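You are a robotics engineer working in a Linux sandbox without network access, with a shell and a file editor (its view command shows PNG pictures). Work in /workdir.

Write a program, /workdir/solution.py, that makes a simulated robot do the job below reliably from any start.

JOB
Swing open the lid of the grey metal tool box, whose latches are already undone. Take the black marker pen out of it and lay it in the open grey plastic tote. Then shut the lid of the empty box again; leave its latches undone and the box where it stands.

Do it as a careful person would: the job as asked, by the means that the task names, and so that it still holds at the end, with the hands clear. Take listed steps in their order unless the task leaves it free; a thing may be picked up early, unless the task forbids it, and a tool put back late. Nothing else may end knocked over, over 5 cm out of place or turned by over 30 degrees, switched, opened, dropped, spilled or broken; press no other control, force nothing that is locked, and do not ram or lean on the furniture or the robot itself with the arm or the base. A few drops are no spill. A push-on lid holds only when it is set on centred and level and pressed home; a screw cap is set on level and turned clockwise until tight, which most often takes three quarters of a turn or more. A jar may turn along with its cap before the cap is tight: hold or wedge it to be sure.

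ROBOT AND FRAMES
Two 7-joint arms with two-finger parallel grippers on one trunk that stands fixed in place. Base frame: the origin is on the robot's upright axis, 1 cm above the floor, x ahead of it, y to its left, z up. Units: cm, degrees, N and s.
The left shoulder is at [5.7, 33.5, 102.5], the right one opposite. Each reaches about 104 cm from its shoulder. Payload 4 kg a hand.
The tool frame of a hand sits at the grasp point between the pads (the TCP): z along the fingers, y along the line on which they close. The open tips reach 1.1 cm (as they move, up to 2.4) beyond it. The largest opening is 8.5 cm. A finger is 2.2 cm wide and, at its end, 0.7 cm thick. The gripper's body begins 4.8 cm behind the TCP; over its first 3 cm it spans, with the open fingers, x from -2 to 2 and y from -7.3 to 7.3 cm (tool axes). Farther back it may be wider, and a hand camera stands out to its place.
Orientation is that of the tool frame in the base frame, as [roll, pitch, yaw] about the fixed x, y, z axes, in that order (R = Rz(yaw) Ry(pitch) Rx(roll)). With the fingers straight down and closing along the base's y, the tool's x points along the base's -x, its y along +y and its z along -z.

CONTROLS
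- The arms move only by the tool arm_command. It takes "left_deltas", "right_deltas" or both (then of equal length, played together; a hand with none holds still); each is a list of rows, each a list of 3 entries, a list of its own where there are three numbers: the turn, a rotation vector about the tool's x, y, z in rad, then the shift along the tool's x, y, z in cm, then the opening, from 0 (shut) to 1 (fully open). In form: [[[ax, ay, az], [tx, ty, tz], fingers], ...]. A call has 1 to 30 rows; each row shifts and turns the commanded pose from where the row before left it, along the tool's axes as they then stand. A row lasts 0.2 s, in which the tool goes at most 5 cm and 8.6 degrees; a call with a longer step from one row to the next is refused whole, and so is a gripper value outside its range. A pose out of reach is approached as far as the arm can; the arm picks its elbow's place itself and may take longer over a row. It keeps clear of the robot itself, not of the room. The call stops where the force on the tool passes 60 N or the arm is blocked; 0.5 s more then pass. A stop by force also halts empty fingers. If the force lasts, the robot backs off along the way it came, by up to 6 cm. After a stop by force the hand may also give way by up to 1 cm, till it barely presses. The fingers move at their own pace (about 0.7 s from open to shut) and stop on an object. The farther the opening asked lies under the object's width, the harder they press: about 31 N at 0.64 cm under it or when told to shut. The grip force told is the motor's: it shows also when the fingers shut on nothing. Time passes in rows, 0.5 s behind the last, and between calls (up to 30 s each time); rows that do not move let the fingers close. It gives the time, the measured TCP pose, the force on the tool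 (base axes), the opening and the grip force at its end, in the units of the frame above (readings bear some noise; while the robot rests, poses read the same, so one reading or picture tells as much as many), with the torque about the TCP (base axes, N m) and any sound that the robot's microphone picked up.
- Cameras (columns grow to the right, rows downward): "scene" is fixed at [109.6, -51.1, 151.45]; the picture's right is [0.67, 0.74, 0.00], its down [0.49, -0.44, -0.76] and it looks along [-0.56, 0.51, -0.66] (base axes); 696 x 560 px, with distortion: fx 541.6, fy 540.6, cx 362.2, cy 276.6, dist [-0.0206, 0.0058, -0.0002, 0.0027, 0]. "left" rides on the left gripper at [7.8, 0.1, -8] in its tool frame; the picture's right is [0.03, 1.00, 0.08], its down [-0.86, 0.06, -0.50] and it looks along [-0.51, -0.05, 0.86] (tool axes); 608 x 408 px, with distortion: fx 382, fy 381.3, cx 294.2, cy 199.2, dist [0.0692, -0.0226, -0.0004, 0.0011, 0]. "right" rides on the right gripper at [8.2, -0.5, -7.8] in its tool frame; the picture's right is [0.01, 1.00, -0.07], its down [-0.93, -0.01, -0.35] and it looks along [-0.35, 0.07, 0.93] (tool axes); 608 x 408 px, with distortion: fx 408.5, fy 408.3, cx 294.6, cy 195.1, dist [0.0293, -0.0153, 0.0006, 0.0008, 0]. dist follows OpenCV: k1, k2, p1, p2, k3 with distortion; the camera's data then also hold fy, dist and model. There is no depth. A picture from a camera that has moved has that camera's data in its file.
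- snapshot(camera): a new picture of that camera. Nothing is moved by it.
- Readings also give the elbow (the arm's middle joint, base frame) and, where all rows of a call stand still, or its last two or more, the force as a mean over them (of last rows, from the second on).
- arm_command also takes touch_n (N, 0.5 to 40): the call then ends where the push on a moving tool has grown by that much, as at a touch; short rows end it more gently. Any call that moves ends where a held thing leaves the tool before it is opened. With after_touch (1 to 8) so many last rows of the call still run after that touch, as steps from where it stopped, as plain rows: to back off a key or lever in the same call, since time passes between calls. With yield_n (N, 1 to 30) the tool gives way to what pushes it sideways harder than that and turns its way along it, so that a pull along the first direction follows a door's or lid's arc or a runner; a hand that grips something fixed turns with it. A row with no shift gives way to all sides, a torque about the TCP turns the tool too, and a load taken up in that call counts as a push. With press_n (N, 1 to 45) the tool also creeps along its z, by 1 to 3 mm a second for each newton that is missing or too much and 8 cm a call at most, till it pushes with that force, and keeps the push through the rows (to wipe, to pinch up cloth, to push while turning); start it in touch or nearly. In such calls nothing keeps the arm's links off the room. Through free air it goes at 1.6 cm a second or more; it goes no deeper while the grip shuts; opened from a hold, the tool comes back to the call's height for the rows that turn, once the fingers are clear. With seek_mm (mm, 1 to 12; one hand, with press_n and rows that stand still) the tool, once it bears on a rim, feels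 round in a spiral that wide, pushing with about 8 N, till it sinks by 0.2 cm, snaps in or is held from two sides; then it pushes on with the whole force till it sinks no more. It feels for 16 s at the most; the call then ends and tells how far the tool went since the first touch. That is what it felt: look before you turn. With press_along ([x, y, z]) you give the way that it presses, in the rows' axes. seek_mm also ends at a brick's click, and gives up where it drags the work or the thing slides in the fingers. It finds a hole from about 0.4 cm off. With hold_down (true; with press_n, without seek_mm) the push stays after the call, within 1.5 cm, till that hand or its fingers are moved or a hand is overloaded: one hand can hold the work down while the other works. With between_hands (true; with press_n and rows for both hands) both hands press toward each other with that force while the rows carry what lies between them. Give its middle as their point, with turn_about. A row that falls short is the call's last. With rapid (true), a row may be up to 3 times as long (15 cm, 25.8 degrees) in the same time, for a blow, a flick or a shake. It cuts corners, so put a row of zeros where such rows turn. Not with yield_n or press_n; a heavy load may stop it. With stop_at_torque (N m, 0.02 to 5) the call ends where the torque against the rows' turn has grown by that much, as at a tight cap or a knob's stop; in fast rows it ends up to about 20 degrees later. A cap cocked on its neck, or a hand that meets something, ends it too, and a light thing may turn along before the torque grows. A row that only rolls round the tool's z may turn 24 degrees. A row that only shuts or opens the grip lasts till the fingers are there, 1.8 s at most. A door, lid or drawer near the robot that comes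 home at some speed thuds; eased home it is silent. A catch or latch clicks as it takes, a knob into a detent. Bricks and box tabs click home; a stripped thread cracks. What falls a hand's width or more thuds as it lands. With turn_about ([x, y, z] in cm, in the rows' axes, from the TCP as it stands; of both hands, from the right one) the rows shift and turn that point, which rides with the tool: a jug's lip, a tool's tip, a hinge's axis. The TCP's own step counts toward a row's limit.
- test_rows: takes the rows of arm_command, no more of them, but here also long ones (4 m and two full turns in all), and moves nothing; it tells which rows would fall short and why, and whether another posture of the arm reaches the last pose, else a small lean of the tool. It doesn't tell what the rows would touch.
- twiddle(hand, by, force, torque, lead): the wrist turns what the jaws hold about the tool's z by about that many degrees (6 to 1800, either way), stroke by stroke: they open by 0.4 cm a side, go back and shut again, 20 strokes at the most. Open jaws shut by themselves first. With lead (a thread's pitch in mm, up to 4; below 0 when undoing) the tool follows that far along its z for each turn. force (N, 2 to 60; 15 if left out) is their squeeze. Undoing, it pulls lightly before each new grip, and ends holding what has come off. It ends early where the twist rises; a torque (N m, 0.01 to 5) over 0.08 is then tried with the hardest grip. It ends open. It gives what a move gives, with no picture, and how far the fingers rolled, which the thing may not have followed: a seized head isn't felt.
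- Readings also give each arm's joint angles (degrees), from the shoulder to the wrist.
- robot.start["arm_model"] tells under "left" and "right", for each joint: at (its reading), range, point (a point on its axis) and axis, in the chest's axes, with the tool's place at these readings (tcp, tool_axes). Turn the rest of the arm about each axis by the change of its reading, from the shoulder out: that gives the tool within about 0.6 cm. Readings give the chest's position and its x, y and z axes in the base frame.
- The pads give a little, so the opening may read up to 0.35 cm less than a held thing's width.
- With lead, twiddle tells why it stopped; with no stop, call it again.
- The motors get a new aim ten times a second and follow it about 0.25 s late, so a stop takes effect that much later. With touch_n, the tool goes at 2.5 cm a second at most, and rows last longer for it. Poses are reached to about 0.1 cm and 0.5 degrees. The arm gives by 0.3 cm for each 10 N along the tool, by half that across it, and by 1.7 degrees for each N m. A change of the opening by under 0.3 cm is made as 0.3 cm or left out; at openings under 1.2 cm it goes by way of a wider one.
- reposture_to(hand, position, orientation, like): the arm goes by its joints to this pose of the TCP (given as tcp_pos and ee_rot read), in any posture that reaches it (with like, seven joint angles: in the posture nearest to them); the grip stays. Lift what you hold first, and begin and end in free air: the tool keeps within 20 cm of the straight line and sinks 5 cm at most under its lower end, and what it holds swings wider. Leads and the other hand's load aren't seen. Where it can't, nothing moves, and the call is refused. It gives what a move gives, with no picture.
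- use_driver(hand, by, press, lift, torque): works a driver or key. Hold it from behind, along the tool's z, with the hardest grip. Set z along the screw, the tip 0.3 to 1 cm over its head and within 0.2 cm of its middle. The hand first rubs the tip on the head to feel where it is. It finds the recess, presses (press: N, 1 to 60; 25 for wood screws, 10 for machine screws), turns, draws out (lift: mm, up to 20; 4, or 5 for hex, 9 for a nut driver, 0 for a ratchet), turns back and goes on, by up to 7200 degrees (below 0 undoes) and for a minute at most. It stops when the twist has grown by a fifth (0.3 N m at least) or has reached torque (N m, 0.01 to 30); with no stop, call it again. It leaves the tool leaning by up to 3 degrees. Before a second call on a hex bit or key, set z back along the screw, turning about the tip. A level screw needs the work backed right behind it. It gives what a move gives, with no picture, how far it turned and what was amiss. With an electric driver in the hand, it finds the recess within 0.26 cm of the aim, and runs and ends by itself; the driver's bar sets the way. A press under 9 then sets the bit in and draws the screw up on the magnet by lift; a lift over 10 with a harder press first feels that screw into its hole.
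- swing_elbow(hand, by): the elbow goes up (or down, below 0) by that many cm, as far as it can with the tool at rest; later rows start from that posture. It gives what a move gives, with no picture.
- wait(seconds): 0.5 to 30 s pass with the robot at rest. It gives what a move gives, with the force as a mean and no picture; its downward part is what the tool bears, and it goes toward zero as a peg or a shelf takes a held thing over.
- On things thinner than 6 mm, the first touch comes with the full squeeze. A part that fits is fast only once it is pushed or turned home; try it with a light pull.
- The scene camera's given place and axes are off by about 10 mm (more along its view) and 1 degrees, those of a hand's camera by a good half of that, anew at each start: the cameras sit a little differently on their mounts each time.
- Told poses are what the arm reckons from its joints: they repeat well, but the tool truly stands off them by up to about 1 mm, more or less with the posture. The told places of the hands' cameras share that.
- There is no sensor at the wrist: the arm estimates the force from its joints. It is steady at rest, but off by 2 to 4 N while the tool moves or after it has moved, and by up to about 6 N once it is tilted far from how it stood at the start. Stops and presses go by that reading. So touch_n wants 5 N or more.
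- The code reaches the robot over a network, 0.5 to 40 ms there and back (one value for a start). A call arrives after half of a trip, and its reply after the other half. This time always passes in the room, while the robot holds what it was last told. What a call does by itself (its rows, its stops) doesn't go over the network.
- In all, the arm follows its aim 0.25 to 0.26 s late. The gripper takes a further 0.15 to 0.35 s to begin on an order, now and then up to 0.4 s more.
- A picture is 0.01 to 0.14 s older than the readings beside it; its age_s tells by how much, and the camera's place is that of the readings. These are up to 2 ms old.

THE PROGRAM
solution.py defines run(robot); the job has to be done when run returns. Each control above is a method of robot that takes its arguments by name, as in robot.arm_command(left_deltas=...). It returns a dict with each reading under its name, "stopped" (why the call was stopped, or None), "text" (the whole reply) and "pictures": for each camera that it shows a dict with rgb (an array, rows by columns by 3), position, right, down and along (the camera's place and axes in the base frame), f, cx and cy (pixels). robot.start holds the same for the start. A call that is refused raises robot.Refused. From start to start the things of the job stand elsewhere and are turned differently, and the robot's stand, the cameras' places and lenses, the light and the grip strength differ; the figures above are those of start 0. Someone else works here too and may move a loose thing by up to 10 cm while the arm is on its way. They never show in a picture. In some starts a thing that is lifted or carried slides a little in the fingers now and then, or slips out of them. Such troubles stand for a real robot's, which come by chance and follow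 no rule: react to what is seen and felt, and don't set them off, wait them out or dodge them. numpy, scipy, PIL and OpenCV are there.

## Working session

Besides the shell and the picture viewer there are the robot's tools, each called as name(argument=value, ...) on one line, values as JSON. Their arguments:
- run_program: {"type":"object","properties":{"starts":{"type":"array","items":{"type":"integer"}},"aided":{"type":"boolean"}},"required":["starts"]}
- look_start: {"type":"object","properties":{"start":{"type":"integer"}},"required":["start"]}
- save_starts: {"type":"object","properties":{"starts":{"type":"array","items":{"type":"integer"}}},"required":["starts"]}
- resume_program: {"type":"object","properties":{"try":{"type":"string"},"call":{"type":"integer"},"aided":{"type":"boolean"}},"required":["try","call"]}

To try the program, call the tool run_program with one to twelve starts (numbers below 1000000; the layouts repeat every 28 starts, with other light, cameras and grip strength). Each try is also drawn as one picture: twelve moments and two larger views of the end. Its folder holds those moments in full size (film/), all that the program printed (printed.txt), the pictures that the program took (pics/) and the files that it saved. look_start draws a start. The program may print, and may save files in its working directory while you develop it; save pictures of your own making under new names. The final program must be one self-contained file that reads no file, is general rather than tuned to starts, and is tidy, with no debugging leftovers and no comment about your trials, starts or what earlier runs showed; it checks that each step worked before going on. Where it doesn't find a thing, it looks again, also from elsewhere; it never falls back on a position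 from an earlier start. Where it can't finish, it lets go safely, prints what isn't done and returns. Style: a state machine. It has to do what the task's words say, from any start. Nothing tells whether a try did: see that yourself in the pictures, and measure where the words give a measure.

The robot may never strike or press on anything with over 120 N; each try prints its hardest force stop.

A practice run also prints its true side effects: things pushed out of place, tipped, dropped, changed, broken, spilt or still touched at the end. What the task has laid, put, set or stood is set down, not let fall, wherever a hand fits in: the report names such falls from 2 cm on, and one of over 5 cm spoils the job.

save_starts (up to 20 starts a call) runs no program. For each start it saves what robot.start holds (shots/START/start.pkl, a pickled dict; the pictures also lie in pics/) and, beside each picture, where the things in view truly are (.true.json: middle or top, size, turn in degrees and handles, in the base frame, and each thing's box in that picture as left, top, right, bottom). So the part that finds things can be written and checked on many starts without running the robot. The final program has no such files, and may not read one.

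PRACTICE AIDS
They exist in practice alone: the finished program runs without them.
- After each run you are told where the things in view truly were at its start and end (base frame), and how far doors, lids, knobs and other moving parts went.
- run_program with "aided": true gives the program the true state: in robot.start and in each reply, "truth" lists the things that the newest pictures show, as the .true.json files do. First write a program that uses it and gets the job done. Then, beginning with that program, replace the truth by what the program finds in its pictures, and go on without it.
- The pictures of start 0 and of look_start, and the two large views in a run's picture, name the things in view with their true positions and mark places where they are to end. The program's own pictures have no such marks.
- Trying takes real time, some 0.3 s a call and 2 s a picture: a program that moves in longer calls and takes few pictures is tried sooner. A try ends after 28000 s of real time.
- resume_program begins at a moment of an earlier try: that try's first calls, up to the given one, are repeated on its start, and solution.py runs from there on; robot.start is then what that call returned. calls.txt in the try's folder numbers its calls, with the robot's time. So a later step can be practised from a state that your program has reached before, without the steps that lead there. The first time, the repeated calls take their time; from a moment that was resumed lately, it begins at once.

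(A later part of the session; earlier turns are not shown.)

```bash
cd /workdir && cat build.sh && wc -l src/*.py dev/*.py && cat src/a_head.py src/b_models.py
```

```text
#!/bin/bash
cd /workdir; cat src/*.py > solution.py; for f in "$@"; do cat dev/$f.py >> solution.py; done; python3 -c "import ast;ast.parse(open('solution.py').read())"; wc -l solution.py
   92 src/a_head.py
  153 src/b_models.py
  298 src/c_vision.py
  174 src/d_hand.py
  168 src/e_plan.py
  351 src/f_job.py
   57 dev/ba.py
   38 dev/base.py
   18 dev/cam.py
   17 dev/cheat.py
   21 dev/e1.py
   19 dev/e2.py
   22 dev/e3.py
   67 dev/e4.py
    7 dev/e5.py
   58 dev/hook.py
   33 dev/lib.py
    9 dev/mont.py
   15 dev/summ.py
   17 dev/t1.py
   20 dev/t2.py
   12 dev/t3.py
    9 dev/t4.py
   11 dev/t5.py
   17 dev/t6.py
   16 dev/t7.py
   21 dev/x1.py
 1740 total
"""Open the tool box, move the marker pen from it into the tote, and shut the box again.

The left arm does the work and its camera does the looking. Box and tote are found by
fitting their edges to the pictures; views from several sides also give the error of the
camera's mount. The lid swings freely, so it is held by the two ends of its lifting lip
through the whole swing. Units: cm, degrees, N, s.
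"""
from collections import Counter
from dataclasses import dataclass, replace
from itertools import product

import cv2
import numpy as np
from scipy.optimize import least_squares
from scipy.spatial.transform import Rotation

# ----------------------------------------------------------------------------- geometry

X, Y, Z = np.eye(3)


def turn(axis, degrees):
    return cv2.Rodrigues(np.radians(float(degrees)) * axis)[0]


def unit(v):
    v = np.asarray(v, float)
    return v / np.maximum(np.linalg.norm(v, axis=-1, keepdims=True), 1e-9)


def wrap(degrees, period=360):
    return (degrees + period / 2) % period - period / 2


def bearing(v):
    return np.degrees(np.arctan2(v[1], v[0]))


def slope(v):
    return np.degrees(np.arctan2(v[2], np.hypot(v[0], v[1])))


@dataclass(frozen=True)
class Place:
    """Where an upright thing stands, how it is turned, and its size against its model."""
    origin: np.ndarray
    yaw: float = 0.0
    scale: float = 1.0

    @property
    def axes(self):
        c, s = np.cos(np.radians(self.yaw)), np.sin(np.radians(self.yaw))
        return np.array([[c, -s, 0], [s, c, 0], [0, 0, 1]])

    def world(self, points):
        return self.origin + self.scale * np.asarray(points, float) @ self.axes.T

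    def local(self, points):
        return (np.asarray(points, float) - self.origin) @ self.axes / self.scale

    def changed(self, by):
        """The place after a change of (x, y, z, yaw, scale)."""
        return Place(self.origin + by[:3], self.yaw + by[3], self.scale + by[4])

    def apart(self, other, lever):
        """How far a point at `lever` from the origin moves at most between two places."""
        return (np.linalg.norm((self.origin - other.origin)[:2])
                + lever * np.radians(abs(wrap(self.yaw - other.yaw))))


@dataclass(frozen=True)
class Pose:
    """A hand's TCP and tool axes."""
    origin: np.ndarray
    axes: np.ndarray

    def world(self, points):
        return self.origin + np.asarray(points, float) @ self.axes.T

    def local(self, points):
        return (np.asarray(points, float) - self.origin) @ self.axes

    def shifted(self, by):
        return Pose(self.origin + by, self.axes)

    def drawn_back(self, by):
        return self.shifted(-by * self.axes[:, 2])

    def at_height(self, z):
        return self.shifted((z - self.origin[2]) * Z)


# ------------------------------------------------------------------------ shapes of things

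@dataclass(frozen=True)
class Edge:
    """A straight edge of a model; `dark` points to its darker side where that is known."""
    part: str
    start: tuple
    end: tuple
    samples: int
    dark: tuple = (0, 0, 0)


def rod_edges(part, start, end, radius, samples, eye, dark=1):
    """The two outlines of a round rod as seen from `eye`."""
    start, end = np.array(start, float), np.array(end, float)
    side = radius * unit(np.cross(end - start, eye - start))
    return [Edge(part, start + s, end + s, samples, -dark * unit(s)) for s in (side, -side)]


def frame_edges(part, front, back, half, z, corner, samples, hollow=False):
    """The sides of a level rectangle, without its corners; a hollow one is darker inside."""
    return ([Edge(part, (x, corner - half, z), (x, half - corner, z), samples[0], hollow * inward)
             for x, inward in ((front, X), (back, -X))]
            + [Edge(part, (front + corner, y, z), (back - corner, y, z), samples[1], hollow * inward)
               for y, inward in ((half, -Y), (-half, Y))])


class Box:
    """Proportions of the tool box: origin mid-hinge, x from latches to hinge, z up."""
    FRONT, BACK, HALF = -19.72, -0.21, 20.03
    FOOT, FLOOR, RIM, TOP = -12.35, -11.92, 0.04, 4.1
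    LIP_EDGE, LIP_HALF, LIP_TOP, LIP_UNDER = -21.18, 3.06, 3.04, 2.66
    BAR_X, BAR_Z, BAR_HALF, BAR_RADIUS = -9.96, 7.23, 6.08, 0.49
    WALL, OPEN = 0.27, 105.0

    @classmethod
    def shut_edges(cls, eye):
        edges = frame_edges("lid", cls.FRONT, cls.BACK, cls.HALF, cls.TOP, 0.5, (28, 20)) + cls.bar_edges(eye)
        for y in (-cls.BAR_HALF, cls.BAR_HALF):
            if abs(unit(eye - (cls.BAR_X, y, cls.TOP))[0]) > 0.42:
                edges += rod_edges("handle", (cls.BAR_X, y, cls.TOP + 0.2),
                                   (cls.BAR_X, y, cls.TOP + 1.4), cls.BAR_RADIUS, 2, eye)
        if eye[0] < cls.FRONT + 0.3 * (eye[2] - cls.TOP):
            edges.append(Edge("lip", (cls.LIP_EDGE, 0.3 - cls.LIP_HALF, cls.LIP_TOP),
                              (cls.LIP_EDGE, cls.LIP_HALF - 0.3, cls.LIP_TOP), 8))
            edges += [Edge("lip end", (cls.LIP_EDGE + 0.25, y, cls.LIP_TOP),
                           (cls.LIP_EDGE + 1.05, y, cls.LIP_TOP), 3)
                      for y in (-cls.LIP_HALF, cls.LIP_HALF)]
        return edges + cls.front_edges(eye)

    @classmethod
    def open_edges(cls, eye):
        swung = turn(Y, cls.OPEN)
        lid = [Edge(e.part, swung @ e.start, swung @ e.end, e.samples, swung @ e.dark)
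               for e in cls.raised_lid_edges(eye @ swung)]
        if eye[0] > 0:
            return lid
        rim = frame_edges("rim", cls.FRONT + cls.WALL, cls.BACK - cls.WALL, cls.HALF - cls.WALL, cls.RIM,
                          0.5, (28, 20), hollow=True)
        return rim + lid + cls.front_edges(eye)

    @classmethod
    def raised_lid_edges(cls, eye):
        """The lid as seen from before its front, in its own frame."""
        edges = [Edge("lid", (cls.FRONT, -cls.HALF, z), (cls.FRONT, cls.HALF, z), 28) for z in (cls.RIM, cls.TOP)]
        if eye[2] < cls.RIM - 2:
            edges += [Edge("lid side", (cls.FRONT, y, cls.RIM), (cls.BACK, y, cls.RIM), 14, -np.sign(y) * Y)
                      for y in (cls.WALL - cls.HALF, cls.HALF - cls.WALL)]
        if np.interp(cls.FRONT, (eye[0], cls.BAR_X), (eye[2], cls.BAR_Z)) > cls.TOP + cls.BAR_RADIUS:
            edges += cls.bar_edges(eye)
        if np.linalg.norm(eye - (cls.LIP_EDGE, 0, cls.LIP_TOP)) < 25:
            for side, z in ((1, cls.LIP_TOP), (-1, cls.LIP_UNDER)):
                y = side * cls.LIP_HALF
                edges += [Edge("lip", (cls.LIP_EDGE, -0.9 * y, z), (cls.LIP_EDGE, 0.9 * y, z), 8, side * Z),
                          Edge("lip end", (cls.LIP_EDGE, y, cls.LIP_UNDER), (cls.LIP_EDGE, y, cls.LIP_TOP), 3, side * Y)]
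        return edges

    @classmethod
    def bar_edges(cls, eye):
        return rod_edges("handle", (cls.BAR_X, 1.3 - cls.BAR_HALF, cls.BAR_Z),
                         (cls.BAR_X, cls.BAR_HALF - 1.3, cls.BAR_Z), cls.BAR_RADIUS, 14, eye)

    @classmethod
    def front_edges(cls, eye):
        if unit(eye - (cls.FRONT, 0, cls.FOOT))[0] > -0.08:
            return []
        return ([Edge("foot", (cls.FRONT, -cls.HALF, cls.FOOT), (cls.FRONT, cls.HALF, cls.FOOT), 14)]
                + [Edge("corner", (cls.FRONT, y, cls.FOOT + 1), (cls.FRONT, y, cls.RIM - 1), 5)
                   for y in (-cls.HALF, cls.HALF)])


class Tote:
    """Proportions of the tote: origin in the middle of its rim, y along its length."""
    HALF_X, HALF_Y, RIM_WIDTH = 13.37, 17.84, 1.3
    FLOOR_X, FLOOR_Y = 11.0, 15.4
    HEIGHT, FLOOR = 11.9, 0.35

    @classmethod
    def edges(cls, eye):
        x, y, w = cls.HALF_X, cls.HALF_Y, cls.RIM_WIDTH
        return (frame_edges("outer", -x, x, y, -0.1, 3, (20, 16))
                + frame_edges("inner", w - x, x - w, y - w, 0, 2, (20, 16), hollow=True))


class Pads:
    """The fully open finger pads in the tool frame, as the hand's camera sees them."""
    SIDE, INNER, SEAM, OUTER, TIP, ROOT = 1.107, 4.285, 4.432, 4.942, 1.02, -2.65

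    @classmethod
    def edges(cls, eye):
        x, tip, root, edges = cls.SIDE, cls.TIP, cls.ROOT, []
        for s in (-1, 1):
            inner, seam, outer = s * cls.INNER, s * cls.SEAM, s * cls.OUTER
            edges += [Edge("pad", (-x, inner, tip - 0.7), (-x, inner, tip - 2.6), 10, (0, s, 0)),
                      Edge("pad", (-0.6, inner, tip), (0.7, inner, tip), 8, (0, s, 0)),
                      Edge("seam", (x, seam, tip - 0.6), (x, seam, root + 0.3), 10, (0, -s, 0)),
                      Edge("back", (x, outer, tip - 1.6), (x, outer, root + 0.3), 6, (0, s, 0))]
        return edges


class Marker(Pose):
    """The pen, x from its middle to its cap. Its barrel is white; cap and end plug are black."""
    HALF, RADIUS, CAP_FROM, PLUG_TO = 6.75, 0.9, 1.84, -6.0

    @classmethod
    def along(cls, middle, axis):
        return cls(middle, turn(Z, bearing(axis)) @ turn(Y, -slope(axis)))

    @property
    def axis(self):
        return self.axes[:, 0]

    def changed(self, by):
        """The pen after a change of (x, y, z, swivel, tilt)."""
        return Marker(self.origin + by[:3], self.axes @ turn(Z, by[3]) @ turn(Y, by[4]))

    def points(self):
        return self.world(np.linspace(-1, 1, 9)[:, None] * (self.HALF - self.RADIUS) * X)

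    def apart(self, other):
        return np.linalg.norm(self.points() - other.points(), axis=1).max()

    @classmethod
    def edges(cls, eye):
        edges = rod_edges("cap", (cls.CAP_FROM + 0.3, 0, 0), (cls.HALF - 0.6, 0, 0), cls.RADIUS + 0.02, 8, eye)
        edges += rod_edges("barrel", (cls.PLUG_TO + 0.3, 0, 0), (cls.CAP_FROM - 0.3, 0, 0),
                           cls.RADIUS - 0.07, 12, eye, dark=-1)
        near = 0.95 * cls.RADIUS * unit(eye * (0, 1, 1))
        side = 0.35 * unit(np.cross(near, X))
        return edges + [Edge("band", x * X + near - side, x * X + near + side, 4, np.sign(x) * X)
                        for x in (cls.CAP_FROM, cls.PLUG_TO)]
```

```bash
cd /workdir && cat src/c_vision.py
```

```text
# ------------------------------------------------------------------------------- vision

MOUNT_PLAY = np.array([0.5, 0.5, 0.7, 0.6, 0.6, 0.6])
POSE_PLAY = np.array([0.06, 0.06, 0.06, 0.12, 0.12, 0.12])
UNKNOWN = np.array([3, 3, 1, 5, 0.05])
SLIDING = np.array([3, 3, 0.02, 5, 0.0005])


class Shot:
    """An undistorted picture with its camera, and the pose of the hand that carries it."""
    DIRECTIONS = 16

    def __init__(self, picture, mount=None, hand=None, hidden=()):
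        self.picture, self.hand = picture, hand
        self.lens = np.array([[picture["f"], 0, picture["cx"]],
                              [0, picture.get("fy", picture["f"]), picture["cy"]], [0, 0, 1.0]])
        self.told_eye = np.array(picture["position"], float)
        self.told_axes = Rotation.from_matrix(
            np.array([picture["right"], picture["down"], picture["along"]], float).T).as_matrix()
        self.correct(np.zeros(6) if mount is None else mount)
        rgb = np.asarray(picture["rgb"], np.float32)
        maps = cv2.initUndistortRectifyMap(self.lens, np.array(picture.get("dist", np.zeros(5)), float),
                                           None, self.lens, rgb.shape[1::-1], cv2.CV_32FC1)
        rgb = cv2.remap(rgb, *maps, cv2.INTER_LINEAR, borderMode=cv2.BORDER_REPLICATE)
        self.rgb = cv2.GaussianBlur(rgb, (0, 0), 0.6)
        self.tone = np.log(self.rgb.mean(axis=2) + 8)
        clear = cv2.remap(np.ones(rgb.shape[:2], np.uint8), *maps, cv2.INTER_NEAREST)
        clear = cv2.erode(clear, np.ones((7, 7), np.uint8), borderValue=0)
        for points in hidden:
            outline = self.project(hand.world(points)).astype(np.int32)
            cv2.fillConvexPoly(clear, cv2.convexHull(outline), 0)
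        self.clear = clear.astype(np.float32)

    def correct(self, error):
        """Correct the camera's told place by a shift and a turn in its own axes."""
        self.eye = self.told_eye + self.told_axes @ error[:3]
        self.axes = self.told_axes @ cv2.Rodrigues(np.radians(error[3:]))[0]

    def project(self, points):
        p = (points - self.eye) @ self.axes
        return p[..., :2] / np.maximum(p[..., 2:], 0.5) * self.lens.diagonal()[:2] + self.lens[:2, 2]

    @staticmethod
    def read(image, pixels):
        flat = np.clip(pixels, -9, 9999).astype(np.float32).reshape(len(pixels), -1, 2)
        values = cv2.remap(image, flat, None, cv2.INTER_LINEAR, borderMode=cv2.BORDER_REPLICATE)
        return values.reshape(pixels.shape[:-1] + image.shape[2:])

    def edge_maps(self, slack):
        """For each direction, how surely an edge lies within `slack` pixels: first the
        maps for edges that brighten that way, then those for edges of either sign."""
        tone = cv2.GaussianBlur(self.tone, (0, 0), 0.9)
        gx, gy = (cv2.Sobel(tone, cv2.CV_32F, *order) / 8 for order in ((1, 0), (0, 1)))
        size, angle = np.hypot(gx, gy), np.arctan2(gy, gx)
        sure = np.clip((size - 1.5 * np.median(size)) / 0.03, 0, 1)
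        sure *= size / (cv2.dilate(size, np.ones((3, 3), np.uint8)) + 1e-6)
        disc = cv2.getStructuringElement(cv2.MORPH_ELLIPSE, (2 * slack + 1,) * 2)
        signed = np.array([
            cv2.dilate(sure * np.maximum(np.cos(angle - 2 * np.pi * k / self.DIRECTIONS), 0) ** 12, disc)
            for k in range(self.DIRECTIONS)])
        maps = np.concatenate([signed, np.maximum(signed, np.roll(signed, self.DIRECTIONS // 2, 0))])
        maps[:, self.clear == 0] = 0.3
        return maps


class Outline:
    """Points along a model's edges as one shot sees them, and the pixels matched to them."""

    def __init__(self, shot, model, place):
        edges = model(place.local(shot.eye))
        counts = [e.samples for e in edges]
        self.shot = shot
        self.parts = np.repeat([e.part for e in edges], counts)
        self.points = np.concatenate([np.linspace(e.start, e.end, 2 * e.samples + 1)[1::2] for e in edges])
        along = np.repeat([unit(np.subtract(e.end, e.start)) for e in edges], counts, axis=0)
        dark = np.repeat([e.dark for e in edges], counts, axis=0)
        self.pixels = shot.project(place.world(self.points))
        self.along = unit(shot.project(place.world(self.points + 0.1 * along)) - self.pixels)
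        self.across = self.along[:, ::-1] * (-1, 1)
        to_dark = shot.project(place.world(self.points + 0.1 * dark)) - self.pixels
        self.sign = -np.sign((to_dark * self.across).sum(axis=1)) * dark.any(axis=1)
        self.visible = shot.read(shot.clear, self.pixels) > 0.99
        self.found = np.zeros(len(self.points), bool)

    def scores(self, maps, place, shifts):
        """How well the outline lies on the edge maps for each of many shifts of its place."""
        shot, sign, across = self.shot, self.sign[::2], self.across[::2]
        angle = np.arctan2(across[:, 1], across[:, 0]) + np.pi * (sign < 0)
        layer = np.rint(angle / (2 * np.pi) * shot.DIRECTIONS).astype(int) % shot.DIRECTIONS
        layer += shot.DIRECTIONS * (sign == 0)
        to_image = shot.axes @ shot.lens.T
        points = ((place.world(self.points[::2]) - shot.eye) @ to_image).astype(np.float32)
        shifts = (shifts @ to_image).astype(np.float32)
        u, v, depth = (points[:, k] + shifts[:, k, None] for k in range(3))
        depth = np.maximum(depth, 1)
        columns = np.clip(u / depth + 0.5, 0, maps.shape[2] - 1).astype(int)
        rows = np.clip(v / depth + 0.5, 0, maps.shape[1] - 1).astype(int)
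        return maps[layer, rows, columns].mean(axis=1)

    def match(self, reach):
        """Move each pixel across its edge to the likeliest edge within `reach` pixels."""
        steps = np.arange(-reach - 1.5, reach + 1.6, 0.5)
        grid = (self.pixels[:, None, None] + steps[:, None, None] * self.across[:, None, None]
                + np.arange(-3, 4)[:, None] * self.along[:, None, None])
        profile = self.shot.read(self.shot.rgb, grid).mean(axis=2)
        rise = (profile[:, 4:] - profile[:, :-4]) / 2
        size = np.where(self.sign[:, None] == 0, np.sqrt((rise ** 2).mean(axis=2)),
                        self.sign[:, None] * rise.mean(axis=2))
        before, here, after = size[:, :-2], size[:, 1:-1], size[:, 2:]
        contrast = here / (profile[:, 3:-3].mean(axis=2) + 8)
        merit = np.where((here > before) & (here >= after) & (contrast > 0.014),
                         np.sqrt(np.clip(contrast, 0, 0.08)) * np.exp(-(steps[3:-3] / reach) ** 2), 0)
        best = np.arange(len(merit)), merit.argmax(axis=1)
        bend = np.minimum(before[best] - 2 * here[best] + after[best], -1e-6)
        offset = steps[3:-3][best[1]] + np.clip(0.25 * (before[best] - after[best]) / bend, -0.5, 0.5)
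        self.found = self.visible & (merit[best] > 0)
        self.pixels = self.pixels + offset[:, None] * self.across
        return self

    def misfit(self, place):
        offset = self.shot.project(place.world(self.points[self.found])) - self.pixels[self.found]
        return (offset * self.across[self.found]).sum(axis=1)

    def support(self, part=""):
        """The share of a part's visible points at which an edge was found."""
        chosen = self.visible & np.char.startswith(self.parts, part)
        return self.found[chosen].mean() if chosen.sum() >= 3 else 0.0


def soften(pixels):
    """Residuals whose squares grow only slowly for stray matches."""
    return np.sign(pixels) * np.sqrt(np.log1p((pixels / 0.8) ** 2))


def refine(shots, model, place, freedom, reaches=(6, 3, 2)):
    """Fit a place to some shots; its five figures may change by about `freedom`."""
    def residuals(v):
        fitted = place.changed(v * freedom)
        return np.concatenate([soften(outline.misfit(fitted)) for outline in outlines] + [v])

    change = np.zeros(5)
    for reach in reaches:
        outlines = [Outline(shot, model, place.changed(change * freedom)).match(reach) for shot in shots]
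        change = least_squares(residuals, change, method="lm", max_nfev=200).x
    return place.changed(change * freedom)


def search(shot, model, near, span, yaw_span, scales, freedom):
    """The best place of a model within `span` cm and `yaw_span` degrees of `near`, with its outline."""
    maps = shot.edge_maps(max(2, round(0.5 * shot.lens[0, 0] / np.linalg.norm(near.origin - shot.eye))))
    steps = np.arange(-span, span + 0.1, 1.0)
    shifts = np.array([(x, y, 0) for x in steps for y in steps])
    guesses = []
    for yaw, scale in product(np.arange(-yaw_span, yaw_span + 0.1, 3.0), scales):
        place = Place(near.origin, near.yaw + yaw, scale)
        score = Outline(shot, model, place).scores(maps, place, shifts)
        guesses.append((score.max(), replace(place, origin=near.origin + shifts[score.argmax()])))
    guesses.sort(key=lambda guess: -guess[0])
    places = [refine([shot], model, place, freedom) for _, place in guesses[:10]]
    fits = [(place, Outline(shot, model, place).match(1.5)) for place in places]
    return max(fits, key=lambda fit: np.where(fit[1].visible, fit[1].found, 0.5).mean())


def find_pads(shots):
    """The outline of the open pads in a blend of some shots, where only they stay dark and sharp."""
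    mean = np.mean([np.asarray(shot.picture["rgb"], float) ** 3 for shot in shots], axis=0) ** (1 / 3)
    shot = Shot({**shots[-1].picture, "rgb": mean}, hand=shots[-1].hand)
    across, along = np.arange(-2.0, 2.01, 0.07), np.arange(-2.1, 2.11, 0.15)
    shifts = np.stack(np.meshgrid(across, across, along), axis=-1).reshape(-1, 3)
    score = Outline(shot, Pads.edges, shot.hand).scores(shot.edge_maps(2), shot.hand, -shifts @ shot.axes.T)
    error = np.append(shifts[score.argmax()], np.zeros(3))

    def residuals(v):
        shot.correct(v)
        return np.append(soften(outline.misfit(shot.hand)), v / MOUNT_PLAY)

    for reach in (5, 3, 2):
        shot.correct(error)
        outline = Outline(shot, Pads.edges, shot.hand).match(reach)
        error = least_squares(residuals, error, method="lm", max_nfev=200).x
    return outline


def calibrate(outlines, pads, place, felt_top=None):
    """Fit the box's place and the camera's mount error to outlines in several shots and to the felt
    height of the lid. Also tells by how many times their play the hand's poses would have to be off."""
    def errors(v):
        mount, slips = v[5:11] * MOUNT_PLAY, v[11:].reshape(-1, 6) * POSE_PLAY
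        return place.changed(v[:5] * UNKNOWN), mount, slips

    def residuals(v):
        fitted, mount, slips = errors(v)
        pads.shot.correct(mount)
        for outline, slip in zip(outlines, slips):
            outline.shot.correct(mount + slip)
        pixels = [outline.misfit(fitted) for outline in outlines] + [pads.misfit(pads.shot.hand)]
        height = [] if felt_top is None else [(fitted.world(Box.TOP * Z)[2] - felt_top) / 0.07]
        return np.concatenate([loss(np.concatenate(pixels)), height, v])

    best = np.zeros(11 + 6 * len(outlines))
    for loss in (np.asarray, soften):
        best = least_squares(residuals, best, method="lm", max_nfev=2000).x
    return *errors(best)[:2], np.abs(best[11:]).max()


def level_grid(place, half_x, half_y, cell):
    """Points of a level grid round a place, rows along its y and columns along its x."""
    x, y = np.meshgrid(np.arange(-half_x, half_x, cell), np.arange(-half_y, half_y, cell))
    return place.world(np.stack([x, y, np.zeros_like(x)], axis=-1))


def marker_scores(tone, cell, stretch):
    """For each cell of a grid, how much the tones round it look like the pen lying along the rows.
    `stretch` is the pen's seen length against its true one, below 0 with the cap to the left."""
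    def at(image, along, across=0.0):
        return np.roll(image, (-round(across / cell), -round(stretch * along / cell)), (0, 1))

    strip, dot = (cv2.blur(tone, (2 * round(abs(stretch) * half / cell) + 1, 3)) for half in (1.5, 0.2))
    cap, barrel = at(strip, 4.2), np.minimum(at(strip, -0.2), at(strip, -4))
    band = np.minimum(barrel - cap, at(dot, 0.9) - at(dot, 2.8))
    beside_cap = np.minimum(at(strip, 4.2, -1.8), at(strip, 4.2, 1.8))
    beside_barrel = np.maximum(at(strip, -2, -1.5), at(strip, -2, 1.5))
    return (np.tanh(band / 0.8) + 0.8 * np.tanh((beside_cap - cap) / 0.35)
            + 0.8 * np.tanh(np.maximum(barrel - beside_barrel, -0.05) / 0.35)
            + 0.6 * np.tanh((at(dot, -5.2) - at(dot, -6.4)) / 0.5))


def spot_marker(shot, centre):
    """Streaks in a shot that may be the pen, each as its two ends on the level plane through `centre`."""
    cell, guesses, streaks = 0.25, [], []
    for heading in range(0, 180, 5):
        grid = level_grid(Place(centre, heading), 30, 27, cell)
        pixels = shot.project(grid)
        tone, clear = shot.read(shot.tone, pixels), shot.read(shot.clear, pixels)
        for stretch, way in product(1.12 ** np.arange(-9, 4), (1, -1)):
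            seen = cv2.blur(clear, (round(12 * stretch / cell), 5)) > 0.9
            score = marker_scores(tone, cell, way * stretch) * seen
            half = way * stretch * Marker.HALF * turn(Z, heading) @ X
            guesses.append((score.max(), grid.reshape(-1, 3)[score.argmax()] + np.array([-half, half])))
    for score, ends in sorted(guesses, key=lambda guess: -guess[0]):
        if score > 1.5 and len(streaks) < 20 and all(np.abs(ends - other).max() > 1.5 for other in streaks):
            streaks.append(ends)
    return streaks


def meet(eyes, points):
    """Where the rays from the eyes through the points come nearest each other, and by how much they miss."""
    rays = unit(points - eyes)
    across = np.eye(3) - rays[:, :, None] * rays[:, None]
    point = np.linalg.lstsq(across.sum(axis=0), np.einsum("kij,kj->i", across, eyes), rcond=None)[0]
    return point, np.abs(np.einsum("kij,kj->ki", across, point - eyes)).max()


def fit_marker(shots, pen, freedom):
    """The pen fitted to the shots, and the share of its edges that they show; 0 if it isn't there."""
    reach = 0.8 * shots[0].lens[0, 0] / np.linalg.norm(pen.origin - shots[0].eye)
    pen = refine(shots, Marker.edges, pen, freedom, (reach, 0.7 * reach, 0.4 * reach))
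    outlines = [Outline(shot, Marker.edges, pen).match(max(1.5, reach / 4)) for shot in shots]
    shown = all(o.support("barrel") > 0.65 and o.support("cap") > 0.4 and o.support("band") > 0.3 for o in outlines)
    return pen, shown * np.mean([outline.support() for outline in outlines])


def find_marker(sightings):
    """The pen that the last of some (shot, streaks) shows together with an earlier one, or None."""
    (shot, streaks), fits = sightings[-1], [(None, 0.7)]
    for other, other_streaks in sightings[:-1]:
        eyes = np.array([shot.eye, other.eye])
        for pair in product(streaks, other_streaks):
            (plug, cap), misses = zip(*(meet(eyes, ends) for ends in np.stack(pair, axis=1)))
            if max(misses) < 0.6 and abs(np.linalg.norm(cap - plug) - 2 * Marker.HALF) < 4:
                guess = Marker.along((plug + cap) / 2, cap - plug)
                fits.append(fit_marker([shot, other], guess, np.array([1, 1, 3, 10, 20])))
    return max(fits, key=lambda fit: fit[1])[0]


def find_clutter(shot, tote, floor_z):
    """Things in the tote, as obstacles in its frame. A long patch on its floor is a tool
    lying flat; a short one may be a tool standing on its end."""
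    floor = replace(tote, origin=np.append(tote.origin[:2], floor_z + 0.5))
    grid = level_grid(floor, Tote.FLOOR_X + 2, Tote.FLOOR_Y + 2, 0.25)
    local = tote.local(grid).astype(np.float32)
    tone = cv2.GaussianBlur(shot.read(shot.tone, shot.project(grid)), (0, 0), 0.5)
    smooth = cv2.medianBlur(np.clip((tone - 2) * 70, 0, 255).astype(np.uint8), 17) / 70 + 2
    to_walls = (Tote.FLOOR_X, Tote.FLOOR_Y) - np.abs(local[..., :2])
    inside = (to_walls.min(axis=-1) > 0.3) & (to_walls.sum(axis=-1) > 3.5)
    odd = np.abs(tone - smooth) * inside * (shot.read(shot.clear, shot.project(grid)) > 0.99)
    patches = cv2.morphologyEx((odd > 0.1).astype(np.uint8), cv2.MORPH_CLOSE, np.ones((7, 7), np.uint8))
    count, labels = cv2.connectedComponents(patches)
    clutter = []
    for patch in (labels == k for k in range(1, count)):
        if (odd[patch] > 0.2).sum() >= 5:
            middle, size, angle = cv2.minAreaRect(local[patch][:, :2].copy())
            height = 5.0 if max(size) > 12 else 21.0
            clutter.append((Pose(np.append(middle, local[0, 0, 2] + height / 2), turn(Z, angle)),
                            np.append(size, height) / 2))
    return clutter
```

```bash
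cd /workdir && cat src/d_hand.py src/e_plan.py
```

```text
# ------------------------------------------------------------------------------ the arms

MAX_OPENING = 8.5
WRIST_TO_TCP = 31.0
WRIST_REACH = (27.0, 70.5)


def tip_reach(opening):
    """How far the finger tips reach beyond the TCP; their links swing them out as they close."""
    return 1.1 + np.sqrt(5.71 ** 2 - (opening / 2 - 0.52) ** 2) - 4.32


def finger_blocks(opening, margin):
    """Low and high corners, in the tool frame, of boxes round the pads and finger links."""
    tip, half = tip_reach(opening), opening / 2
    blocks = [((-1.1, half, tip - 1.2), (1.1, half + 0.9, tip)),
              ((-1.1, half, tip - 3.8), (1.1, half + 1.6, tip - 1.2)),
              ((-1.9, half, -7.0), (1.9, half + 3.3, tip - 3.8))]
    blocks = [np.array(block) + [[-margin], [margin]] for block in blocks]
    return blocks + [block * (1, -1, 1) for block in blocks]


def corners(block):
    return np.array(list(product(*block.T)))


def hand_axes(heading, pitch, roll=0.0):
    """Fingers down with the camera towards `heading`, then pitched so that they point that way."""
    return turn(Z, heading) @ turn(X, roll) @ turn(Y, -pitch) @ np.diag([1.0, -1, -1])


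def heading_of(pose):
    return bearing(np.cross(Z, pose.axes[:, 1]))


class Arm:
    """One arm with its camera; it turns poses in the base frame into rows."""
    MAX_ROWS = 30

    def __init__(self, robot, side):
        self.robot, self.side, self.reply = robot, side, robot.start
        self.aim, self.opening_asked = self.pose, MAX_OPENING
        model, start = robot.start["arm_model"][side], Shot(robot.start["pictures"][side])
        self.shoulder = robot.start["chest position"] + model["point"][1] @ np.array(robot.start["chest axes"])
        self.roll_sign = np.sign(np.dot(model["axis"][6], model["tool_axes"][2]))
        self.camera = Pose(self.aim.local(start.eye), self.aim.axes.T @ start.axes)
        self.mount = None

    def read(self, name):
        return self.reply[f"{self.side}_{name}"]

    @property
    def pose(self):
        return Pose(np.array(self.read("tcp_pos"), float),
                    Rotation.from_euler("xyz", self.read("ee_rot"), degrees=True).as_matrix())

    @property
    def opening(self):
        return self.read("gripper_width")

    def wrist(self, pose):
        return pose.drawn_back(WRIST_TO_TCP).origin - self.shoulder

    def within_reach(self, pose):
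        distance = np.linalg.norm(self.wrist(pose), axis=-1)
        return (WRIST_REACH[0] < distance) & (distance < WRIST_REACH[1])

    def raised(self, pose, height):
        """The pose moved up towards a height, as far as it stays within reach."""
        poses = (pose.at_height(z) for z in np.arange(height, pose.origin[2], -1.0))
        return next(filter(self.within_reach, poses), pose)

    def spheres(self, opening):
        """Rows of (x, y, z, radius) that cover hand, camera and wrist in the tool frame."""
        tip, half, share = tip_reach(opening), opening / 2, opening / MAX_OPENING
        joint = np.array([0, half + 2.1, tip - 5.3, 1.5])
        knuckle = np.array([0, 5.1 + 0.7 * share, -6.4 - 2.3 * share, 1.5])
        side = np.array([(x, half + 0.4, tip - z, 0.5) for x in (-0.7, 0, 0.7) for z in (0.4, 1.2, 2.0)]
                        + [(0, half + 0.9, tip - 2.8, 1.2), (0, half + 1.5, tip - 4.2, 1.5), joint,
                           (joint + knuckle) / 2, knuckle, (0, 1, -9, 3.9), (5.5, 2.2, -17, 3.0)])
        middle = [(0, 0, -z, 4.7) for z in range(13, 34, 3)]
        middle += [(*self.camera.world((0, 0, -1.2)), 3.2), (5, 0, -10, 2.5)]
        return np.vstack([side, side * (1, -1, 1, 1), middle])

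    def rows(self, poses, step, turn_step):
        rows, here, fingers = [], self.aim, self.opening_asked / MAX_OPENING
        for there in poses:
            spin = Rotation.from_matrix(here.axes.T @ there.axes).as_rotvec()
            shift = there.origin - here.origin
            count = int(max(np.linalg.norm(shift) / step, np.degrees(np.linalg.norm(spin)) / turn_step)) + 1
            for k in range(count):
                axes = here.axes @ Rotation.from_rotvec(spin * k / count).as_matrix()
                rows.append([(spin / count).tolist(), (shift / count @ axes).tolist(), fingers])
            here = there
        return rows

    def can_follow(self, poses):
        reply = self.robot.test_rows(**{f"{self.side}_deltas": self.rows(poses, 100, 100)})
        return f"{self.side} hand would fall short" not in reply

    def move(self, poses, step=4.0, **options):
        """Pass through the poses; False if the arm was stopped or fell short."""
        rows = self.rows(poses, step, 8.0)
        for first in range(0, len(rows), self.MAX_ROWS):
            self.reply = self.robot.arm_command(
                **{f"{self.side}_deltas": rows[first:first + self.MAX_ROWS]}, **options)
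            if self.reply["stopped"] or "out of reach" in self.reply["text"]:
                self.aim = self.pose
                return False
        arrived = np.linalg.norm(self.pose.origin - poses[-1].origin) < 1.5
        self.aim = poses[-1] if arrived else self.pose
        return arrived

    def way_to(self, start, end):
        """Poses along the straight line, rolling round the way that the last joint has room for."""
        lean = Rotation.align_vectors(end.axes[:, 2], start.axes[:, 2])[0]
        roll = np.degrees(Rotation.from_matrix((lean.as_matrix() @ start.axes).T @ end.axes).as_rotvec()[2])
        swing = wrap(bearing(self.wrist(end)) - bearing(self.wrist(start)))
        last_joint = self.roll_sign * self.read("joint angles")[6] + roll + swing
        roll += wrap(last_joint) - last_joint
        return [Pose(start.origin + t * (end.origin - start.origin),
                     (lean ** t).as_matrix() @ start.axes @ turn(Z, t * roll)) for t in np.linspace(0, 1, 7)]

    def travel(self, target):
        """Go through free air: up, across and down; from another posture if this one can't get there."""
        def path():
            height = max(self.aim.origin[2], target.origin[2])
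            return self.way_to(self.raised(self.aim, height), self.raised(target, height)) + [target]

        return (self.can_follow(path()) or self.unwind() and self.can_follow(path())) and self.move(path())

    def unwind(self):
        """High above the bench, take a posture with all joints well inside their ranges."""
        home = self.shoulder + (40, 0, 26)
        self.move([self.raised(self.aim, home[2]), self.raised(Pose(home - 10 * Z, self.aim.axes), home[2])])
        if self.aim.origin[2] < home[2] - 12:
            return False
        angles = Rotation.from_matrix(hand_axes(0, 20)).as_euler("xyz", degrees=True)
        try:
            self.reply = self.robot.reposture_to(hand=self.side, position=home.tolist(),
                                                 orientation=angles.tolist(), like=[0, 5, 0, 75, 0, 75, 0])
        except self.robot.Refused:
            return False
        self.aim = self.pose
        return not self.reply["stopped"]

    def grip(self, opening):
        self.opening_asked = float(opening)
        self.move([self.aim] * 2)
        return self.opening

    def viewing(self, eye, at, heading):
        """The hand pose whose camera looks from `eye` to `at`, the picture's top towards `heading`.
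        An eye that is too far off is drawn in towards the shoulder."""
        inward = unit((self.shoulder - eye) * (1, 1, 0))
        for spot in eye + np.arange(0, 25)[:, None] * inward:
            along = unit(at - spot)
            right = unit(np.cross(along, turn(Z, heading) @ X))
            axes = np.column_stack([right, np.cross(along, right), along]) @ self.camera.axes.T
            pose = Pose(spot - axes @ self.camera.origin, axes)
            if np.linalg.norm(self.wrist(pose)) < WRIST_REACH[1]:
                break
        return pose

    def shoot(self, held=None):
        """A picture with the arm at rest; `held` is the pen in the tool frame, to be masked out."""
        self.reply = self.robot.wait(seconds=0.5)
        picture = self.robot.snapshot(camera=self.side)["pictures"][self.side]
        hidden = [corners(b) for b in finger_blocks(self.opening, 0.7 if self.mount is None else 0.15)]
        if held:
            hidden.append((held.points()[:, None] + corners(np.outer((-1.2, 1.2), (1, 1, 1)))).reshape(-1, 3))
        return Shot(picture, self.mount, self.pose, hidden)


# ------------------------------------------------------------------------------ planning

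LIP_BITE = 0.35
LID_GAP = 0.03
POISE = 4.0
PEN_WIDTH = (1.25, 2.35)
RELEASE_OPENING = 3.2


def block(frame, low, high, scale=1.0):
    """An obstacle, as its centre's pose and half its size, from two corners in a frame."""
    low, high = scale * np.array(low, float), scale * np.array(high, float)
    return Pose(frame.origin + frame.axes @ (low + high) / 2, frame.axes), np.abs(high - low) / 2


def walls(place, front, back, half, thickness, bottom):
    spans = [((front, -half), (front + thickness, half)), ((back - thickness, -half), (back, half)),
             ((front, -half), (back, thickness - half)), ((front, half - thickness), (back, half))]
    return [block(place, (*low, bottom), (*high, 0.3), place.scale) for low, high in spans]


def open_box_obstacles(box):
    lid = Pose(box.origin, box.axes @ turn(Y, Box.OPEN))
    return walls(box, Box.FRONT, Box.BACK, Box.HALF, 0.4, Box.FOOT) + [
        block(lid, (Box.LIP_EDGE, -Box.HALF, Box.RIM), (Box.BACK, Box.HALF, Box.BAR_Z), box.scale),
        block(box, (Box.FRONT - 2, -14, -5), (Box.FRONT, 14, Box.RIM), box.scale)]


def tote_obstacles(tote, clutter):
    return walls(tote, -Tote.HALF_X, Tote.HALF_X, Tote.HALF_Y, Tote.HALF_X - Tote.FLOOR_X, -Tote.HEIGHT) + [
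        (Pose(tote.world(pose.origin), tote.axes @ pose.axes), tote.scale * half) for pose, half in clutter]


def swept(poses, spheres):
    """The spheres of the tool frame at all of the poses."""
    return np.vstack([np.column_stack([pose.world(spheres[:, :3]), spheres[:, 3]]) for pose in poses])


def clearance(spheres, obstacles):
    """The least gap between the obstacles and a set of spheres, or each of a stack of sets."""
    gap = np.inf
    for frame, half in obstacles:
        beyond = np.abs(frame.local(spheres[..., :3])) - half
        gap = np.minimum(gap, (np.linalg.norm(np.maximum(beyond, 0), axis=-1) - spheres[..., 3]).min(axis=-1))
    return gap


def pen_spheres(pen):
    return np.insert(pen.points(), 3, Marker.RADIUS, axis=1)


def shaft(pose, height):
    """Poses straight up from a pose to a height."""
    return [pose.at_height(z) for z in np.linspace(pose.origin[2], height, 8)]


def carried(pose, held, height):
    """The pose raised or lowered so that the held pen's lower end is at a height."""
    return pose.shifted((height + Marker.RADIUS - pose.world(held.points())[:, 2].min()) * Z)


def level_pitch(axis):
    """The hand's pitch at which a pen with this axis in the tool frame lies level."""
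    return wrap(np.degrees(np.arctan2(axis[2], axis[0])), 180)


def lip_pose(arm, box, angle):
    """The hand pose that pinches the lip's ends at a lid angle. The hand turns with the lid as far
    as the arm's reach allows; for the rest the lip pivots between the pads, which bite as deep
    as their corners let them without touching the lid at either end of the swing."""
    def at_lip(angle, pitch):
        pivot = (Box.LIP_EDGE + LIP_BITE, 0, (Box.LIP_TOP + Box.LIP_UNDER) / 2)
        return Pose(box.world(turn(Y, angle) @ pivot), hand_axes(box.yaw, pitch))

    def first_in_reach(angle, pitches):
        return next((pitch for pitch in pitches if all(
            arm.within_reach(at_lip(angle, pitch).drawn_back(1.5 + back)) for back in (0, POISE))), pitches[-1])

    shut_pitch, open_pitch = first_in_reach(0, range(50, 31, -2)), first_in_reach(Box.OPEN, range(12, 51, 2))
    leans = np.radians([shut_pitch - 90, open_pitch + Box.OPEN - 90])
    room = (Box.FRONT - Box.LIP_EDGE - LIP_BITE) * box.scale - LID_GAP - Pads.SIDE * np.abs(np.sin(leans))
    aside, bite = np.linalg.solve(np.column_stack([np.sin(leans), np.cos(leans)]), room)
    pose = at_lip(angle, shut_pitch + (open_pitch - shut_pitch) * angle / Box.OPEN)
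    return pose.shifted(-pose.axes @ (aside, 0, tip_reach(2 * Box.LIP_HALF * box.scale) - bite))


def grasps(pen, floor_z, wanted_pitch):
    """Ways to pinch the pen without touching the floor, as (merit, hand pose, opening)."""
    rolls = (0, -7, 7, -14, 14, -22, 22, -30, 30, -45, 45, -65, 65, 90)
    for side, roll, pitch in product((1, -1), rolls, {wanted_pitch, *range(-50, 51, 10)}):
        closing = side * pen.axes @ turn(X, roll) @ Y
        if abs(slope(closing)) > 35:
            continue
        down = unit(closing[2] * closing - Z)
        axes = np.column_stack([np.cross(closing, down), closing, down]) @ turn(Y, pitch)
        ease = -0.05 * abs(level_pitch(pen.axis @ axes) - wanted_pitch) - 0.08 * abs(slope(closing)) - 0.4 * axes[1, 0]
        for along, aside, opening in product((0, -1.5, -3, -4.5, -5.7, 3.3, 4.5, 5.7), (0, -0.6, 0.6), (4.4, 3.2, 2.6)):
            point = pen.world(along * X) - aside * axes[:, 0]
            corner = Pads.SIDE * abs(axes[2, 0]) + (opening / 2 + 0.7) * abs(axes[2, 1])
            bite = min((point[2] - floor_z - 0.1 - corner) / -axes[2, 2], 1.0)
            if bite > -0.2:
                merit = ease + 0.4 * opening + min(bite, 0.4) * 3 - 0.2 * abs(along) - 1.5 * abs(aside)
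                yield merit, Pose(point, axes).drawn_back(tip_reach(2 * Marker.RADIUS) - bite), opening


def plan_grasp(arm, pen, floor_z, obstacles, height, wanted_pitch):
    """The best hand pose and opening for taking the pen, or None if the hand has no room."""
    best, enough = (-np.inf, None), 1.0
    for merit, pose, opening in sorted(grasps(pen, floor_z, wanted_pitch), key=lambda grasp: -grasp[0]):
        if merit + 3 * enough < best[0]:
            break
        top = pose.shifted((height + Marker.RADIUS - pen.points()[:, 2].min()) * Z)
        if arm.within_reach(pose) and arm.within_reach(top) and abs(heading_of(pose)) < 140:
            room = clearance(swept(shaft(pose, top.origin[2]), arm.spheres(opening)), obstacles)
            if room > 0.1 and merit + 3 * min(room, enough) > best[0]:
                best = merit + 3 * min(room, enough), (pose, opening)
    return best[1]


def lowering(held, axes):
    """Hand poses that lay the held pen level with its middle at the origin, and the pen as it then lies.
    A slanting pen is stood on its lower end and tipped over that, turning between the pads."""
    fingertips = corners(finger_blocks(2 * Marker.RADIUS, 0)[0] * [(1, -2, 1), (1, 1, 1)])
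    grip = held.world(held.local(fingertips.mean(axis=0)) * X)
    to_foot = min((held.points()[[0, -1]] - grip) @ axes.T, key=lambda point: point[2])
    length, way = np.linalg.norm(to_foot), unit(to_foot * (1, 1, 0))
    foot = (Marker.HALF - Marker.RADIUS) * way
    least = max(0.1 - Marker.RADIUS - ((fingertips - grip) @ axes.T)[:, 2].min(), 0)
    heights = np.linspace(max(-to_foot[2], least), least, int(-to_foot[2]) + 2)
    path = [Pose(foot - np.sqrt(max(length ** 2 - z ** 2, 0)) * way + z * Z - axes @ grip, axes) for z in heights]
    return path, Marker.along(np.zeros(3), way)


def layings(arm, held, tote, floor_z, obstacles, height, heading_now):
    """Ways to lay the held pen on the tote's floor, best first, as (merit, hand poses)."""
    spheres, level, enough, ways = arm.spheres(RELEASE_OPENING), level_pitch(held.axis), 3.5, []
    grid = np.array(list(product(np.arange(-4.5, 4.6, 1.5), np.arange(-8, 10.1, 2), [0])))
    spots = tote.world(grid) * (1, 1, 0) + (floor_z + Marker.RADIUS) * Z
    turns = [(0.06 * abs(roll) + 0.006 * abs(tote.yaw + heading - heading_now) + 0.12 * abs(pitch - level),
              tote.yaw + heading, pitch, roll)
             for heading, pitch, roll in product(range(-150, 136, 15), (level, *range(-40, 41, 10)), (0, -5, 5))
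             if pitch == level or 8 < abs(pitch - level) < 85]
    for cost, *angles in sorted(turns):
        if len(ways) > 12 and enough - cost < max(merit for merit, _ in ways):
            break
        path, lying = lowering(held, hand_axes(*angles))
        way_in = shaft(path[0], carried(path[0], held, height).origin[2] - spots[0, 2])
        cloud = np.vstack([swept(way_in + path[1:], spheres), swept(way_in, pen_spheres(held)), pen_spheres(lying)])
        near = arm.within_reach(way_in[-1].shifted(spots)) & arm.within_reach(path[-1].shifted(spots))
        if not near.any() or (cloud[:, 2] - cloud[:, 3]).min() < -Marker.RADIUS - 0.2:
            continue
        room = clearance(cloud + np.insert(spots[near], 3, 0, axis=1)[:, None], obstacles)
        merits = np.where(room > 0.3, np.minimum(room, enough) - 0.05 * np.linalg.norm(grid[near], axis=1), -np.inf)
        if room.max() > 0.3:
            ways.append((merits.max() - cost, [pose.shifted(spots[near][merits.argmax()]) for pose in path]))
    return sorted(ways, key=lambda way: -way[0])


def best_pitch(arm, tote, floor_z, obstacles, height):
    """The hand's pitch on the pen that suits laying it: upright holds best, pitched reaches farther."""
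    def merit(pitch):
        held = Marker.along(2.0 * Z, X @ hand_axes(0, pitch))
        ways = layings(arm, held, tote, floor_z, obstacles, height, -90)
        return ways[0][0] - 0.04 * pitch if ways else -np.inf

    return max((22, 16, 10, 28), key=merit)
```

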